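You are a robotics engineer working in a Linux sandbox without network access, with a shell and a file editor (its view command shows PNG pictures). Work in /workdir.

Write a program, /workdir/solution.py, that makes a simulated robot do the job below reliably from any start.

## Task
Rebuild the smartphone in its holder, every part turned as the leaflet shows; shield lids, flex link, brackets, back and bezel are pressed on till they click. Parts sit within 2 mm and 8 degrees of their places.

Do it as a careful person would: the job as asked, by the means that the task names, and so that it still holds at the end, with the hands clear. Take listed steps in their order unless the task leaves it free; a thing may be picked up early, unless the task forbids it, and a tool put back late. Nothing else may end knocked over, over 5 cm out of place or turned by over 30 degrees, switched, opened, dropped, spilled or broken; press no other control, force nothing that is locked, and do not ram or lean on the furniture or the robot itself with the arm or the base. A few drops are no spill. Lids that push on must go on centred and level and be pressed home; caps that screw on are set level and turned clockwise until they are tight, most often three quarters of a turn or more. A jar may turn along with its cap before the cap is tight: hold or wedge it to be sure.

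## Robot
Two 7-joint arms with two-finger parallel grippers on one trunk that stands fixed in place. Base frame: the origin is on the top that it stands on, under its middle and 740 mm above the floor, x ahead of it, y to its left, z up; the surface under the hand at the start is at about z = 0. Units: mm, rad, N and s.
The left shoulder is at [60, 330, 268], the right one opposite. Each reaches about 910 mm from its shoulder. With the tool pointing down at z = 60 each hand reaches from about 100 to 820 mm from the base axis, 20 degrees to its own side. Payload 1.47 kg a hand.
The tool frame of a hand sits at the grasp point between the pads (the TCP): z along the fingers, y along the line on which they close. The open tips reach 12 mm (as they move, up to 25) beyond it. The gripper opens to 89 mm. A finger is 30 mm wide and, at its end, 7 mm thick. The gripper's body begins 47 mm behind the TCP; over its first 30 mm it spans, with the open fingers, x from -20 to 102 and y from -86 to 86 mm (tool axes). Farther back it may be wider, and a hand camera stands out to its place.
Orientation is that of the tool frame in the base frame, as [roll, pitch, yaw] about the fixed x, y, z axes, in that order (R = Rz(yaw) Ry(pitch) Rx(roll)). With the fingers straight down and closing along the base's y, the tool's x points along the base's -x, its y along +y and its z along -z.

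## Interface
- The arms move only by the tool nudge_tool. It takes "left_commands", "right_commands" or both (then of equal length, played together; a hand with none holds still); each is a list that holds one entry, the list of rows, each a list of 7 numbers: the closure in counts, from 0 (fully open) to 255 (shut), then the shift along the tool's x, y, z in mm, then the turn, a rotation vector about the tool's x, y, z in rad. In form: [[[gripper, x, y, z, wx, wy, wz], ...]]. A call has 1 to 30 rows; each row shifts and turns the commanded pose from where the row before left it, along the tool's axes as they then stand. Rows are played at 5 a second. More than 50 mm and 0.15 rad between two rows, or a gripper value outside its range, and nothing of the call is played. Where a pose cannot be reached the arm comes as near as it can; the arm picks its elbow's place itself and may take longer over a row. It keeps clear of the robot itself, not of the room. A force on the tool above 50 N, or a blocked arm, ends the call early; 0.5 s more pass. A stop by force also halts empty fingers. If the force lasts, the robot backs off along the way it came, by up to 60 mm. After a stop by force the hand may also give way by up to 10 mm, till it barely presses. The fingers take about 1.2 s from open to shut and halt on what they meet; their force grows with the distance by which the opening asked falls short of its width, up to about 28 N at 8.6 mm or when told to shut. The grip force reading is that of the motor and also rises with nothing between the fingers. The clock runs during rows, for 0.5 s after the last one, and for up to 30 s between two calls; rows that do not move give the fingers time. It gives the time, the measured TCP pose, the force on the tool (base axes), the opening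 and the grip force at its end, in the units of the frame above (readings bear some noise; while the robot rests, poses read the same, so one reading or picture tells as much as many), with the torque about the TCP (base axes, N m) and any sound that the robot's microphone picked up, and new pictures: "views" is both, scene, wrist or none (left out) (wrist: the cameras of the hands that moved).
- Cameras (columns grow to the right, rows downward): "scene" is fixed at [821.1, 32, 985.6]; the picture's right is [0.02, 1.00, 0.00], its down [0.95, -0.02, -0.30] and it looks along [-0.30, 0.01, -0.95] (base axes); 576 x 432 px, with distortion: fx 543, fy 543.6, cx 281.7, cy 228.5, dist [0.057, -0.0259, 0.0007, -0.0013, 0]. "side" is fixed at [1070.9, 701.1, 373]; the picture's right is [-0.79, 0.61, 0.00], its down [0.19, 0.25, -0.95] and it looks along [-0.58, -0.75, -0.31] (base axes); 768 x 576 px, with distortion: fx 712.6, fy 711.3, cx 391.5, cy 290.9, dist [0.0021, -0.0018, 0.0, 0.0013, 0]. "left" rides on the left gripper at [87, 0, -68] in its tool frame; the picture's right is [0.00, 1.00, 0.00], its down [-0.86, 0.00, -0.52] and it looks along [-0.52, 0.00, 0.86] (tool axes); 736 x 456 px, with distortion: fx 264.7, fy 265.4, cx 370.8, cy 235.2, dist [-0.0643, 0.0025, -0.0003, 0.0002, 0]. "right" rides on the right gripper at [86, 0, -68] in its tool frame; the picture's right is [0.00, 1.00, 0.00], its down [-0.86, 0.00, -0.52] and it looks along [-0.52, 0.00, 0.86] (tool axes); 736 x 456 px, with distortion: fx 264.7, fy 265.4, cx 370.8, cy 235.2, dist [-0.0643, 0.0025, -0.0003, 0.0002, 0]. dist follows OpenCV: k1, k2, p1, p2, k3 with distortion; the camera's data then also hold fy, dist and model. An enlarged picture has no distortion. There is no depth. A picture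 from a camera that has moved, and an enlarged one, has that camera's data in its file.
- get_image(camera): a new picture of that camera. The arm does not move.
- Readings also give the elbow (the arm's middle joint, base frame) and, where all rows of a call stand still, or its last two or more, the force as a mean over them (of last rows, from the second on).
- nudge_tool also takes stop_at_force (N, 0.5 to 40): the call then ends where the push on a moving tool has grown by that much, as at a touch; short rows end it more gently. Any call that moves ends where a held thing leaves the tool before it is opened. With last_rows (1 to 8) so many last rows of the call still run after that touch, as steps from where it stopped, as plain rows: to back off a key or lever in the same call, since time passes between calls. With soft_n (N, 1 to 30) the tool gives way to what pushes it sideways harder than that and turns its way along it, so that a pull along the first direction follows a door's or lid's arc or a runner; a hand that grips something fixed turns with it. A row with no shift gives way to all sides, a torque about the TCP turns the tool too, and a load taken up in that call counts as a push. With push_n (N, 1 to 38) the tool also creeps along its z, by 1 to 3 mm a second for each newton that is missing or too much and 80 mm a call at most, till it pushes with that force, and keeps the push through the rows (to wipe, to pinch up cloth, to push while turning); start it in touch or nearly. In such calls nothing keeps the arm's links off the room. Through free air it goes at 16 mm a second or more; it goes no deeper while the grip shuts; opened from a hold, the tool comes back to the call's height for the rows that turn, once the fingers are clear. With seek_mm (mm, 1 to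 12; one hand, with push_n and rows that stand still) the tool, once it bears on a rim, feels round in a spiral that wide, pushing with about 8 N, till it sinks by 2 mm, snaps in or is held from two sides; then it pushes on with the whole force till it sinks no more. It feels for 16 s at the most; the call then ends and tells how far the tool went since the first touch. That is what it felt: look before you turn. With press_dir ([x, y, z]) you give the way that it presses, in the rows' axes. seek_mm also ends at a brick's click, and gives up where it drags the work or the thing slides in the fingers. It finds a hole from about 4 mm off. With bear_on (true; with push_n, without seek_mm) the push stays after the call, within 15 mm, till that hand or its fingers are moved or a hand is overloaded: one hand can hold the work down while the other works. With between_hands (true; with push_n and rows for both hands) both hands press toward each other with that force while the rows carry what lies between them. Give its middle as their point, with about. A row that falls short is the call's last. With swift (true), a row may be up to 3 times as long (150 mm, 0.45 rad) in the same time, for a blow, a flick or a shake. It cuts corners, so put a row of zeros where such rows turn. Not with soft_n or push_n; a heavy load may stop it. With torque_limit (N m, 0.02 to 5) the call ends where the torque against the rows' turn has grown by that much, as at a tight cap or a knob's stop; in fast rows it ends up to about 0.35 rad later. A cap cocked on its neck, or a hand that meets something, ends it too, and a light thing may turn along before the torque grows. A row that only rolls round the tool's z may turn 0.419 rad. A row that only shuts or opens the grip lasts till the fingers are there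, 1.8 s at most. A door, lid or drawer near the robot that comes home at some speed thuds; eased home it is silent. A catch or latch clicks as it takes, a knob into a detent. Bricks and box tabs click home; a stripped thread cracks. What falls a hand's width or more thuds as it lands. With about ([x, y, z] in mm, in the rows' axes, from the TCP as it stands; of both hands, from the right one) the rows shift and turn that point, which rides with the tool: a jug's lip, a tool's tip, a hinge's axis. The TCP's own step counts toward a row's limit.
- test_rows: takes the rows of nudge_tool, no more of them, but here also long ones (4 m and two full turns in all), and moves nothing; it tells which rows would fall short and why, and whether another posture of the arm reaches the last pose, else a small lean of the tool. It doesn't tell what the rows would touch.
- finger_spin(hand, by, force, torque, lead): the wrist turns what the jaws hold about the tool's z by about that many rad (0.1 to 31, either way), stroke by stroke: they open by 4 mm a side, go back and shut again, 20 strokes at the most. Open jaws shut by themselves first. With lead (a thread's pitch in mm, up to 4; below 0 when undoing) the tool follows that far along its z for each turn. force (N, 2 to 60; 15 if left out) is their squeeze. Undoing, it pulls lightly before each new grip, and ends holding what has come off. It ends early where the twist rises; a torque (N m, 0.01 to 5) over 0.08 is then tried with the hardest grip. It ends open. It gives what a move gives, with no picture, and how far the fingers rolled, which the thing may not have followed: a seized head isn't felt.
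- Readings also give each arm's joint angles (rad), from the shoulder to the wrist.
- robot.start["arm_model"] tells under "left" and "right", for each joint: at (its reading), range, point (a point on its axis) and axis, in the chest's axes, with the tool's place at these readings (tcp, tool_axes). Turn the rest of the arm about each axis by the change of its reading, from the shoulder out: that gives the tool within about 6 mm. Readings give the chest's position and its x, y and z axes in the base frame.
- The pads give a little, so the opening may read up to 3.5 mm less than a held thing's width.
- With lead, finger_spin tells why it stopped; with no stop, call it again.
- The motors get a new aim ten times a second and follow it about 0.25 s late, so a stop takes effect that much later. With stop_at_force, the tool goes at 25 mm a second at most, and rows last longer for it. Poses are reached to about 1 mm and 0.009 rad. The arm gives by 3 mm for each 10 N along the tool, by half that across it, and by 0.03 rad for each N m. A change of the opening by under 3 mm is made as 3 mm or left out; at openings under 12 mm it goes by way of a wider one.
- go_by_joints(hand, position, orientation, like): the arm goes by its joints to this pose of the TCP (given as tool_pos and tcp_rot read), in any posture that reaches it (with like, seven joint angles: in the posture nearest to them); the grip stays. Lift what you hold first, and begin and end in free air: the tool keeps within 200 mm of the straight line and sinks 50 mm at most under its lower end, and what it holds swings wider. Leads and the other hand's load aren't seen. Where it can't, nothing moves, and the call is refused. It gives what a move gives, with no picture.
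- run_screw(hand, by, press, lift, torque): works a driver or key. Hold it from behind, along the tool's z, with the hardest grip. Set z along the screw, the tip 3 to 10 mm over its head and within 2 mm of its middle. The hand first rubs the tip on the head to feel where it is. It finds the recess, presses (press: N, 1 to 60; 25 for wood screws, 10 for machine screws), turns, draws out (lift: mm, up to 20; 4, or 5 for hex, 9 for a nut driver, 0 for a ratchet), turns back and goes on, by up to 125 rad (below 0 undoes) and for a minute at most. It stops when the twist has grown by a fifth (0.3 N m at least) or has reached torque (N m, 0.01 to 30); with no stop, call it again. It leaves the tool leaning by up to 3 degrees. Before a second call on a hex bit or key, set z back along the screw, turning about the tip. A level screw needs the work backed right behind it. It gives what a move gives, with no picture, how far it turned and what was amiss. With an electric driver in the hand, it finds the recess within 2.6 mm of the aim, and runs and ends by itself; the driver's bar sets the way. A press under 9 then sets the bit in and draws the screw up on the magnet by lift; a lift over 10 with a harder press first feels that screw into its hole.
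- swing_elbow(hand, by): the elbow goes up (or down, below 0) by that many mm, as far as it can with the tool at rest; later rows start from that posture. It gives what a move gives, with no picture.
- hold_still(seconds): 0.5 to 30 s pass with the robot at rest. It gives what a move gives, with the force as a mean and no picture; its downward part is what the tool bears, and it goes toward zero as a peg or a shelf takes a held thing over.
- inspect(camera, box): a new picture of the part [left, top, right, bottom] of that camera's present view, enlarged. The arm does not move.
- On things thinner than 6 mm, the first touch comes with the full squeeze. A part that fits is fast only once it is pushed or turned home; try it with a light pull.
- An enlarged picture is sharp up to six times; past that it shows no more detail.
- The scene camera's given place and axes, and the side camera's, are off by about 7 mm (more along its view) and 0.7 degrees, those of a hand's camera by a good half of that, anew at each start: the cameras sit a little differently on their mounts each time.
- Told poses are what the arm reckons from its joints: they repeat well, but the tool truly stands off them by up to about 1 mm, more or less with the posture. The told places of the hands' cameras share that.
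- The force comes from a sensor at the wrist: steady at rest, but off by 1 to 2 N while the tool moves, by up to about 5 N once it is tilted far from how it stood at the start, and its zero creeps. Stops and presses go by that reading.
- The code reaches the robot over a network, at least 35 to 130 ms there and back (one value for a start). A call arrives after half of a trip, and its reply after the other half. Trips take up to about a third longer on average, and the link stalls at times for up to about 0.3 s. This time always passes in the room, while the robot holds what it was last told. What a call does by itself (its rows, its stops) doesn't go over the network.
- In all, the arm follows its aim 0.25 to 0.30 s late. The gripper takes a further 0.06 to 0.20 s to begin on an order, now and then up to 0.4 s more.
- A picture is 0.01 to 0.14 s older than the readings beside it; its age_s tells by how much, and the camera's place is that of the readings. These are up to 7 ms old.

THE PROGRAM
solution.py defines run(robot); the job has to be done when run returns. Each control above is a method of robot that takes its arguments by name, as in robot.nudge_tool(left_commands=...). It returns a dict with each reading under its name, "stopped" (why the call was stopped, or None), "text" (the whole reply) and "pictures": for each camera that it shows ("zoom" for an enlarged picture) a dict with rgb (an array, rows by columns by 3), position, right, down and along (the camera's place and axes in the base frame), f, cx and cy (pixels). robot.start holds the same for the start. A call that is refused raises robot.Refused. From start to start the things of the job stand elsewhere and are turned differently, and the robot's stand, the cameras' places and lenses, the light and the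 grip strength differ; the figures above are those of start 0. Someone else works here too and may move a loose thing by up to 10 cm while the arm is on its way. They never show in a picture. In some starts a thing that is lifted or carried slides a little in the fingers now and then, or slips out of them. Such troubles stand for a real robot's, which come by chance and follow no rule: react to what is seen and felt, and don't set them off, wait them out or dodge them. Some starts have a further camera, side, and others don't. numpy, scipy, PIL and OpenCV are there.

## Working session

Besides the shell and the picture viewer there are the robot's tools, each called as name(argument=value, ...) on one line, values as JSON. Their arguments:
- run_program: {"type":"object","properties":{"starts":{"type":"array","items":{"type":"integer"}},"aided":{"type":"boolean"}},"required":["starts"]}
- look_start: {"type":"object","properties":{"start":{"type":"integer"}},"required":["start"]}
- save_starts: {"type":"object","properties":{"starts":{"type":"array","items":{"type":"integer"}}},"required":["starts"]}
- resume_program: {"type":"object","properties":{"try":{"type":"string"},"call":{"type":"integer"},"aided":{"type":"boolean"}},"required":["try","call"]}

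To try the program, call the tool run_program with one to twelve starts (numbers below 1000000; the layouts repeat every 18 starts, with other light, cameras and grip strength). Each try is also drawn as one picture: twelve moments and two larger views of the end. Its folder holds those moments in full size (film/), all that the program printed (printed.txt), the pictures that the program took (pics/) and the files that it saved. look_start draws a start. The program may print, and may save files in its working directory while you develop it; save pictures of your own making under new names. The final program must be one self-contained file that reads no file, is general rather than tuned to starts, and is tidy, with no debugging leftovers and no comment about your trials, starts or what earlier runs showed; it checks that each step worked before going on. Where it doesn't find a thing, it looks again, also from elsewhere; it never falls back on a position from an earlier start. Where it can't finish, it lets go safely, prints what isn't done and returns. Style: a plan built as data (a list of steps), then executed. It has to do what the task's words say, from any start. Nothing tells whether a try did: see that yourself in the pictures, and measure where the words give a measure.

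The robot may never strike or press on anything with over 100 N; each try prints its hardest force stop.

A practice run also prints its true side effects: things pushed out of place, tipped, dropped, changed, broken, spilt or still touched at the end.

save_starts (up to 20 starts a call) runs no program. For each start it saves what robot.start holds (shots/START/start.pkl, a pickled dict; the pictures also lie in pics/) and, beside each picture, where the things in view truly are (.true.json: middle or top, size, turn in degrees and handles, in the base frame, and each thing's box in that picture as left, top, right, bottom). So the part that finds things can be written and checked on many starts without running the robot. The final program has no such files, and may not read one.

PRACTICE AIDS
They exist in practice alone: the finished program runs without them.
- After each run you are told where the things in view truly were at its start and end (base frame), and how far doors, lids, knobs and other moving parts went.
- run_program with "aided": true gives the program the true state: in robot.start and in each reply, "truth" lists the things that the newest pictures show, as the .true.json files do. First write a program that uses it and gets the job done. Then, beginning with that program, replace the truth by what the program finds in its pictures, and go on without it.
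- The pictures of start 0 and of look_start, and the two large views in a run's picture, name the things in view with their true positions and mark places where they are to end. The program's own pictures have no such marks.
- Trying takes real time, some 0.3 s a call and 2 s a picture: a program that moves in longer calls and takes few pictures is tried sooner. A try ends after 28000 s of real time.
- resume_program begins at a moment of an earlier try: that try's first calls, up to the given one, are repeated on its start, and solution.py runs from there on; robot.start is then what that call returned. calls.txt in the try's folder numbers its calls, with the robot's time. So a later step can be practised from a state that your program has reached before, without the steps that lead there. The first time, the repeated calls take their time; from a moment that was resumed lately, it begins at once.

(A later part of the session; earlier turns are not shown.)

```bash
cd /workdir && ls src && wc -l src/* && ps aux | grep -c python
```

```text
a_geom.py
b_model.py
c_parts.py
d_0kin.py
d_arm.py
e_sight.py
f_grasp.py
g_bench.py
h_stock.py
i_job.py
j_plan.py
   170 src/a_geom.py
   282 src/b_model.py
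   169 src/c_parts.py
    64 src/d_0kin.py
   278 src/d_arm.py
   226 src/e_sight.py
   189 src/f_grasp.py
   218 src/g_bench.py
   222 src/h_stock.py
   475 src/i_job.py
    70 src/j_plan.py
  2363 total
2
```

```bash
cd /workdir && cat rg.sh b.sh x_cfg.py && cat src/a_geom.py src/b_model.py
```

```text
# regression of the recogniser in the background: rg.sh NAME
cd /workdir; mkdir -p tmp/c_$1; cp core.py lv.py dv.py dev.py tmp/c_$1/
export PYTHONPATH=tmp/c_$1:$PYTHONPATH OMP_NUM_THREADS=1 OPENBLAS_NUM_THREADS=1
nohup sh -c "python tmp/reg.py $1_odd odd; python tmp/reg.py $1_flat flat 3" > tmp/rg1.log 2>&1 &
nohup sh -c "python tmp/reg.py $1_far far 3; python tmp/reg.py $1_none none" > tmp/rg2.log 2>&1 &
cd /workdir; cat x_base.py $* > tmp/x.py; sh build.sh tmp/x.py; python -c "import solution"
RATE,SEED,TILT=0.45,2,0.35
"""Rebuild the smartphone in its holder, step by step as the leaflet shows."""
import copy
import itertools
from contextlib import suppress
from dataclasses import dataclass
from functools import cached_property, partial

import cv2
import numpy as np
from scipy.spatial.transform import Rotation


class Setback(Exception):
    """A step did not work and may be tried anew."""


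# ---------------------------------------------------------------- geometry

X, Y, Z = np.eye(3)


def unit(v):
    return v / np.maximum(np.linalg.norm(v, axis=-1, keepdims=True), 1e-12)


def turn(rotvec):
    return cv2.Rodrigues(np.asarray(rotvec, float))[0]


def rotvec_of(R):
    return Rotation.from_matrix(R).as_rotvec()


def wrap(angle, period=2 * np.pi):
    return (angle + period / 2) % period - period / 2


def apart(a, b):
    """The distance between two places as seen from above."""
    return np.hypot(a[0] - b[0], a[1] - b[1])


class Pose:
    """A rigid placement: axes R and origin p."""

    def __init__(self, p=(0, 0, 0), R=np.eye(3)):
        self.p, self.R = np.array(p, float), np.array(R, float)

    def __matmul__(self, other):
        return Pose(self.p + self.R @ other.p, self.R @ other.R)

    def __call__(self, points):
        return np.asarray(points, float) @ self.R.T + self.p

    @property
    def inv(self):
        return Pose(-self.R.T @ self.p, self.R.T)

    @property
    def yaw(self):
        return np.arctan2(self.R[1, 0], self.R[0, 0])

    @property
    def tilt(self):
        return np.arccos(np.clip(self.R[2, 2], -1, 1))

    def moved(self, shift, rotvec=(0, 0, 0)):
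        """Shifted and turned about its own origin, both in the outer axes."""
        return Pose(self.p + shift, turn(rotvec) @ self.R)


def flat(x, y, z, yaw=0.0):
    return Pose((x, y, z), turn(yaw * Z))


@dataclass
class Block:
    """An oriented box that hides things or stands in the way."""
    pose: Pose
    half: np.ndarray

    def corners(self):
        return self.pose(np.array(list(itertools.product((-1, 1), repeat=3))) * self.half)

    def distance(self, points):
        return np.linalg.norm(np.maximum(np.abs(self.pose.inv(points)) - self.half, 0), axis=-1)

    def crossed(self, points, eye, margin=0.0):
        """Which of the lines from the points to the eye pass through the box."""
        local = self.pose.inv
        a = local(points)
        d = local(eye) - a
        d[np.abs(d) < 1e-9] = 1e-9
        t = np.stack([(s * (self.half + margin) - a) / d for s in (-1, 1)])
        enter, leave = t.min(0).max(1), t.max(0).min(1)
        return (enter < leave) & (leave > 0) & (enter < 1)

    def headroom(self, points, margin):
        """How far the points can sink before one that is within margin of the box's outline meets its top."""
        local = flat(*self.pose.p, self.pose.yaw).inv
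        half = np.abs(local.R @ self.pose.R) @ self.half
        q = local(points)
        return np.min(q[np.all(np.abs(q[:, :2]) < half[:2] + margin, axis=1), 2], initial=np.inf) - half[2]


def headroom(points, blocks, margin):
    middle = points.mean(0)
    radius = np.linalg.norm(points - middle, axis=1).max() + 2 * margin
    return min((b.headroom(points, margin) for b in blocks
                if np.hypot(*(b.pose.p - middle)[:2]) < radius + np.linalg.norm(b.half)), default=np.inf)


def block(pose, lo, hi):
    lo, hi = np.array(lo, float), np.array(hi, float)
    return Block(pose @ Pose((lo + hi) / 2), np.abs(hi - lo) / 2)


class View:
    """An undistorted picture from a hand's camera, with the boxes that stand before it."""

    def __init__(self, picture, tool, camera, zoom, blocks):
        self.tool, self.told_f, self.blocks = tool, picture["f"], blocks
        self.centre = np.array([picture["cx"], picture["cy"]]) - 0.5
        self.rgb = cv2.GaussianBlur(np.asarray(picture["rgb"], np.float32), (0, 0), 0.7)
        self.size = np.array(self.rgb.shape[1::-1])
        self.correct(camera, zoom)

    @cached_property
    def field(self):
        return cv2.GaussianBlur(edge_field(np.sqrt(self.rgb + 10), 0.02), (0, 0), 2)

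    def correct(self, camera, zoom):
        self.pose, self.f = self.tool @ camera, self.told_f * zoom

    def relative_to(self, pose):
        """The same view in the axes of a pose."""
        view = copy.copy(self)
        view.pose, view.blocks = pose.inv @ self.pose, [Block(pose.inv @ b.pose, b.half) for b in self.blocks]
        return view

    def project(self, points):
        q = (points - self.pose.p) @ self.pose.R
        return self.centre + self.f * q[..., :2] / np.maximum(q[..., 2:], 1.0)

    def pixels_per_mm(self, point):
        return self.f / max((point - self.pose.p) @ self.pose.R[:, 2], 1.0)

    def inside(self, pixels, border=4):
        return np.all((pixels > border) & (pixels < self.size - 1 - border), axis=-1)

    def sees(self, points, blocks=(), margin=0.4):
        seen = self.inside(self.project(points))
        for b in (*self.blocks, *blocks):
            seen &= ~b.crossed(points, self.pose.p, margin)
        return seen

    def hidden(self, pixels):
        """Which pixels show the boxes that stand before the camera."""
        mask = np.zeros(self.size[::-1], np.uint8)
        for b in self.blocks:
            outline = cv2.convexHull(np.clip(self.project(b.corners()), -9999, 9999).astype(np.int32))
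            cv2.fillConvexPoly(mask, outline, 1)
        cells = np.clip(pixels, 0, self.size - 1).astype(int)
        return cv2.dilate(mask, np.ones((9, 9)))[cells[..., 1], cells[..., 0]] > 0

    def sample(self, pixels):
        shape = pixels.shape[:-1]
        grid = pixels.reshape(shape[0], -1, 2).astype(np.float32)
        out = cv2.remap(self.rgb, grid, None, cv2.INTER_LINEAR, borderMode=cv2.BORDER_REPLICATE)
        return out.reshape(*shape, 3)


# ---------------------------------------------------------------- shapes and their edges

@dataclass
class Box:
    """A solid piece of a thing; bevel is the radius of its edges, corner that of its outline."""
    x: float
    y: float
    w: float
    h: float
    z0: float
    z1: float
    colour: str = None
    bevel: float = 0.0
    corner: float = 0.0
    outline: bool = True

    def placed(self, pose):
        return block(pose, (self.x - self.w / 2, self.y - self.h / 2, self.z0),
                     (self.x + self.w / 2, self.y + self.h / 2, self.z1))


@dataclass
class Mark:
    """A patch on a thing: a rectangle, or a disc of diameter w where h is None; a disc may stand proud."""
    x: float
    y: float
    w: float
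    h: float
    z: float
    colour: str = None
    sides: str = "+x-x+y-y"
    proud: float = 0.0
    facing: int = 1     # -1 on the underside

    def holds(self, points, margin):
        d = np.abs(points[:, :2] - (self.x, self.y))
        if self.h is None:
            return np.hypot(*d.T) < self.w / 2 + margin
        return np.all(d < np.array([self.w, self.h]) / 2 + margin, axis=1)


def spread(length, step):
    count = max(2, int(round(length / step)))
    return ((np.arange(count) + 0.5) / count - 0.5) * length


class Shape:
    """The edges and colours by which a thing is recognised. Its origin is the middle of its underside."""

    def __init__(self, *pieces, step=None, trust=0.4):
        """trust is how much its outline counts against the edges of its marks."""
        self.boxes = [p for p in pieces if isinstance(p, Box)]
        self.marks = [p for p in pieces if isinstance(p, Mark)]
        lo = np.min([(b.x - b.w / 2, b.y - b.h / 2, b.z0) for b in self.boxes], axis=0)
        hi = np.max([(b.x + b.w / 2, b.y + b.h / 2, b.z1) for b in self.boxes], axis=0)
        self.size, self.middle = hi - lo, (hi + lo) / 2
        self.radius = np.hypot(*self.size[:2]) / 2
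        step = step or float(np.clip(self.radius / 14, 0.7, 2.0))
        rows = []
        for index, piece in enumerate(pieces):
            edges = self._box_edges if isinstance(piece, Box) else self._mark_edges
            rows += [np.hstack([*row, index]) for row in edges(piece, step)]
        rows = np.array(rows)
        self.point, self.along, self.face_a, self.face_b = (rows[:, i:i + 3] for i in (0, 3, 6, 9))
        self.bevel, self.is_mark, self.piece = rows[:, 12], rows[:, 13] > 0, rows[:, 14].astype(int)
        self.pieces, self.trust = pieces, trust
        self.opaque = [(pieces.index(box), own) for box, own in zip(self.boxes, self.blocks(Pose()))
                       if len(self.boxes) > 1 and (box.outline or box.colour)]
        rows = np.array([np.hstack([*row, index]) for index, piece in enumerate(pieces) if piece.colour
                         for row in self._surface(piece, 1.5 * step)]).reshape(-1, 7)
        for index, mark in enumerate(pieces):
            if isinstance(mark, Mark):
                rows = rows[~(mark.holds(rows, 0.4) & (rows[:, 5] == mark.facing) & (rows[:, 6] < index))]
        self.dot, self.facing, self.owner = rows[:, :3], rows[:, 3:6], rows[:, 6].astype(int)

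    @staticmethod
    def _surface(piece, step):
        if isinstance(piece, Mark):
            dots = np.array([(piece.x + x, piece.y + y, piece.z) for x in spread(piece.w - 0.8, step)
                             for y in spread((piece.h or piece.w) - 0.8, step)])
            return [(dot, piece.facing * Z) for dot in dots[piece.holds(dots, -0.4)]]
        middle = np.array([piece.x, piece.y, (piece.z0 + piece.z1) / 2])
        size = np.array([piece.w, piece.h, piece.z1 - piece.z0])
        return [(middle + sign * size * out / 2 + a * np.roll(out, 1) + b * np.roll(out, 2), sign * out)
                for out in np.eye(3) for sign in (-1, 1)
                for a in spread(0.85 * size @ np.roll(out, 1), step) for b in spread(0.85 * size @ np.roll(out, 2), step)]

    @staticmethod
    def _box_edges(box, step):
        if not box.outline:
            return
        middle = np.array([box.x, box.y, (box.z0 + box.z1) / 2])
        half = np.array([box.w, box.h, box.z1 - box.z0]) / 2
        corner = max(box.corner, box.bevel)
        for k, (i, j) in enumerate(((1, 2), (0, 2), (0, 1))):
            radius, end = (corner, box.bevel) if k == 2 else (box.bevel, corner)
            length = 2 * (half[k] - end) - 0.6
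            if length < 1.0:
                continue
            for si, sj in itertools.product((-1, 1), repeat=2):
                a, b, along = si * np.eye(3)[i], sj * np.eye(3)[j], np.eye(3)[k]
                base = middle + a * (half[i] - radius) + b * (half[j] - radius)
                for t in spread(length, step):
                    yield base + t * along, along, a, b, radius, 0

    @staticmethod
    def _mark_edges(mark, step):
        middle = np.array([mark.x, mark.y, mark.z])
        if mark.h is None:
            for angle in spread(2 * np.pi, min(2 * step / mark.w, 1.0)):
                out = np.array([np.cos(angle), np.sin(angle), 0])
                yield middle + out * mark.w / 2, np.cross(Z, out), Z, out, 0, not mark.proud
                if mark.proud:
                    yield middle + out * mark.w / 2 - mark.proud * Z, np.cross(Z, out), -Z, out, 0, 0
            return
        for name, out, depth, length in (("+x", X, mark.w, mark.h), ("-x", -X, mark.w, mark.h),
                                         ("+y", Y, mark.h, mark.w), ("-y", -Y, mark.h, mark.w)):
            if name in mark.sides:
                for t in spread(length - min(1.0, length / 3), step):
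                    yield middle + out * depth / 2 + t * np.cross(Z, out), np.cross(Z, out), mark.facing * Z, out, 0, 1

    def bounds(self, pose):
        return Block(pose @ Pose(self.middle), self.size / 2)

    def blocks(self, pose):
        return [box.placed(pose) for box in self.boxes]

    def contour(self, pose, eye):
        """Index, place and outward direction (own axes) of the edge points that show from an eye.

        Where the shape does not lie face up, the creases between its lit and its shaded faces count too.
        """
        eye = pose.inv(eye)
        sight = unit(eye - self.point)
        a, b = np.sum(sight * self.face_a, 1), np.sum(sight * self.face_b, 1)
        contrast = np.abs((self.face_a - self.face_b) @ pose.R[2])
        crease = (np.minimum(a, b) > 0.25) & (self.bevel > 0.45) & (contrast > 0.4) & (pose.tilt > 0.2)
        shown = np.where(self.is_mark, a > 0.2, a * b < 0) | crease
        out = unit(np.cross(self.along, sight))
        out *= np.sign(np.sum(out * (self.face_b + self.face_a * ~self.is_mark[:, None]), 1))[:, None]
        points = self.point + self.bevel[:, None] * np.where(crease[:, None], unit(self.face_a + self.face_b), out)
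        index = np.flatnonzero(shown & self._clear(points + 0.3 * (sight + out), self.piece, eye))
        return index, points[index], out[index]

    def _clear(self, points, owners, eye):
        clear = np.ones(len(points), bool)
        for index, own in self.opaque:
            clear &= ~own.crossed(points, eye, -0.1) | (owners == index)
        return clear

    def colours(self, view, pose, blocks=()):
        """For each coloured piece that shows: the name of its colour, and what the view has there, less the shade."""
        eye = pose.inv(view.pose.p)
        shown = (np.sum(unit(eye - self.dot) * self.facing, 1) > 0.3) & self._clear(self.dot, self.owner, eye)
        shown &= view.sees(pose(self.dot), blocks)
        lit = np.clip(0.55 + 0.6 * self.facing @ pose.R[2], 0.55, 1)
        rgb = view.sample(view.project(pose(self.dot))) / lit[:, None]
        return [(self.pieces[index].colour, rgb[shown & (self.owner == index)]) for index in np.unique(self.owner[shown])]


@dataclass
class Edges:
    """Edge points of a shape and where a view shows them."""
    view: View
    trust: np.ndarray
    points: np.ndarray
    normals: np.ndarray
    found: np.ndarray
    weight: np.ndarray

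    def misses(self, pose):
        return np.sum((self.view.project(pose(self.points)) - self.found) * self.normals, 1)

    def hits(self, pose):
        return self.weight * (np.abs(self.misses(pose)) < 0.8 + 0.12 * self.view.pixels_per_mm(pose.p))


def find_edges(view, shape, pose, reach, blocks=()):
    """Look across every visible edge of the shape, up to reach pixels away, for the step in colour."""
    index, points, out = shape.contour(pose, view.pose.p)
    seen = view.sees(pose(points), blocks)
    index, points, out = index[seen], points[seen], out[seen]
    pixels = view.project(pose(points))
    if not len(index):
        return Edges(view, np.zeros(0), points, pixels, pixels, np.zeros(0))
    along = unit(view.project(pose(points + 0.1 * shape.along[index])) - pixels)
    normals = along[:, ::-1] * (1, -1)
    normals *= np.sign(np.sum((view.project(pose(points + out)) - pixels) * normals, 1))[:, None]
    t = np.arange(-np.ceil(reach) - 1.5, np.ceil(reach) + 1.6, 0.5)
    line = pixels[:, None] + normals[:, None] * t[:, None]
    profile = sum(view.sample(line + k * along[:, None]) for k in (-2, -1, 0, 1, 2)) / 5
    slope = np.linalg.norm(profile[:, 3:] - profile[:, :-3], axis=2)
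    t = (t[3:] + t[:-3]) / 2
    left, peak, right = slope[:, :-2], slope[:, 1:-1], slope[:, 2:]
    merit = np.where((peak >= left) & (peak >= right), np.sqrt(peak) * np.exp(-0.5 * (t[1:-1] / reach) ** 2), 0)
    row, k = np.arange(len(index)), merit.argmax(1)
    left, peak, right = left[row, k], peak[row, k], right[row, k]
    shift = t[1:-1][k] + 0.5 * np.clip(0.5 * (left - right) / np.minimum(left - 2 * peak + right, -1e-6), -1, 1)
    weight = np.clip((peak - 3) / 9, 0, 1) * (merit[row, k] > 0)
    trust = np.where(shape.is_mark[index], 1, shape.trust)
    return Edges(view, trust, points, normals, pixels + normals * shift[:, None], weight)


def solve(misses, x, weight, prior, scale, rounds=2):
    """Robust least squares: misses(x) in pixels, with prior(x) in standard deviations."""
    for _ in range(rounds):
        def both(y):
            return np.concatenate([misses(y), prior(y)])
        r = both(x)
        J = np.column_stack([(both(x + 1e-5 * e) - r) / 1e-5 for e in np.eye(len(x))])
        step, w = np.zeros(len(x)), np.ones(len(r))
        for _ in range(5):
            w[:len(weight)] = weight / (1 + ((r + J @ step)[:len(weight)] / scale) ** 2) / scale ** 2 / 4
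            step = -np.linalg.solve(J.T @ (J * w[:, None]) + 1e-9 * np.eye(len(x)), J.T @ (w * r))
        x = x + step
    return x


def fit(views, shape, pose, slack=(3, 3, 3, 0.1, 0.1, 0.2), reaches=(6, 3, 2, 1.5), blocks=(), riders=()):
    """The pose at which the shape's edges match the views, and the share of them that do.

    slack tells how far (mm, rad, outer axes) the answer may stray from the given pose;
    riders are further shapes, each with its place on the first.
    """
    members = [(shape, Pose()), *riders]
    middle = Pose(shape.middle)

    def placed(x):
        return (pose @ middle).moved(x[:3], x[3:]) @ middle.inv

    def misses(x):
        whole = placed(x)
        return np.concatenate([e.misses(whole @ place) for e, place in edges])

    x = np.zeros(6)
    for reach in reaches:
        solids = [member.blocks(placed(x) @ place) for member, place in members]
        edges = [(find_edges(view, member, placed(x) @ place, reach,
                             [*blocks, *(b for other in solids if other is not own for b in other)]), place)
                 for view in views for (member, place), own in zip(members, solids)]
        weight = np.concatenate([e.weight * e.trust for e, _ in edges])
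        if len(weight) < 8:
            return pose, 0.0
        x = solve(misses, x, weight, lambda y: y / slack, reach / 3, rounds=1)
    return placed(x), float(np.concatenate([e.hits(placed(x) @ place) for e, place in edges]).mean())


def edges_shown(views, shape, pose, blocks=()):
    """The shares of the shape's edges, and of its marks alone (not a number if hidden), that the views bear out.

    Edges that run in a rare direction count for more, or any straight line would pass for a long part.
    """
    edges = [find_edges(view, shape, pose, 1.5, blocks) for view in views]
    hits, marks = np.concatenate([e.hits(pose) for e in edges]), np.concatenate([e.trust == 1 for e in edges])
    rarity = np.concatenate([np.sum((e.normals @ e.normals.T) ** 8, 1) ** -0.4 for e in edges])
    return hits @ rarity / max(rarity.sum(), 1), hits[marks].mean() if marks.sum() > 5 else np.nan


NEUTRAL = np.array([-0.06, 0.02])
HUES = {"black": (0, 0), "silver": (0, 0), "white": (0, 0), "gold": (0.17, -0.72), "copper": (0.43, -0.62),
        "red": (0.9, 0), "purple": (0.2, 0.42), "blue": (-0.28, 0.4), "teal": (-0.8, 0), "green": (-0.4, -0.16)}


def likeness(name, rgb):
    """How well (0 to 1) colours suit their name; glare may wash a colour out."""
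    hue, light = np.array(HUES[name]), rgb.max(1)
    tint = np.log((rgb[:, ::2] + 8) / (rgb[:, 1:2] + 8)) - NEUTRAL
    faintest = np.interp(light, (190, 245), (0.5 if hue @ hue > 0.3 else 0.65, 0))
    strength = np.clip(tint @ hue / (hue @ hue + 1e-9), faintest, 1.8)
    suits = np.exp(-0.5 * np.sum((tint - strength[:, None] * hue) ** 2, 1) / (0.16 + 0.1 * strength * np.linalg.norm(hue)) ** 2)
    if name == "black":
        return suits * np.interp(light, (120, 190), (1, 0))
    return suits * (1 if hue.any() else np.interp(light, (50, 100), (0, 1)))


def colour_score(views, shape, pose, blocks=()):
    """How well the views show the shape's colours in their places; small pieces count for more than their size."""
    pieces = [likeness(*piece) for view in views for piece in shape.colours(view, pose, blocks)]
    weights = np.sqrt([len(piece) for piece in pieces])
    return float(weights @ [piece.mean() for piece in pieces] / weights.sum()) if pieces else 0.0
```

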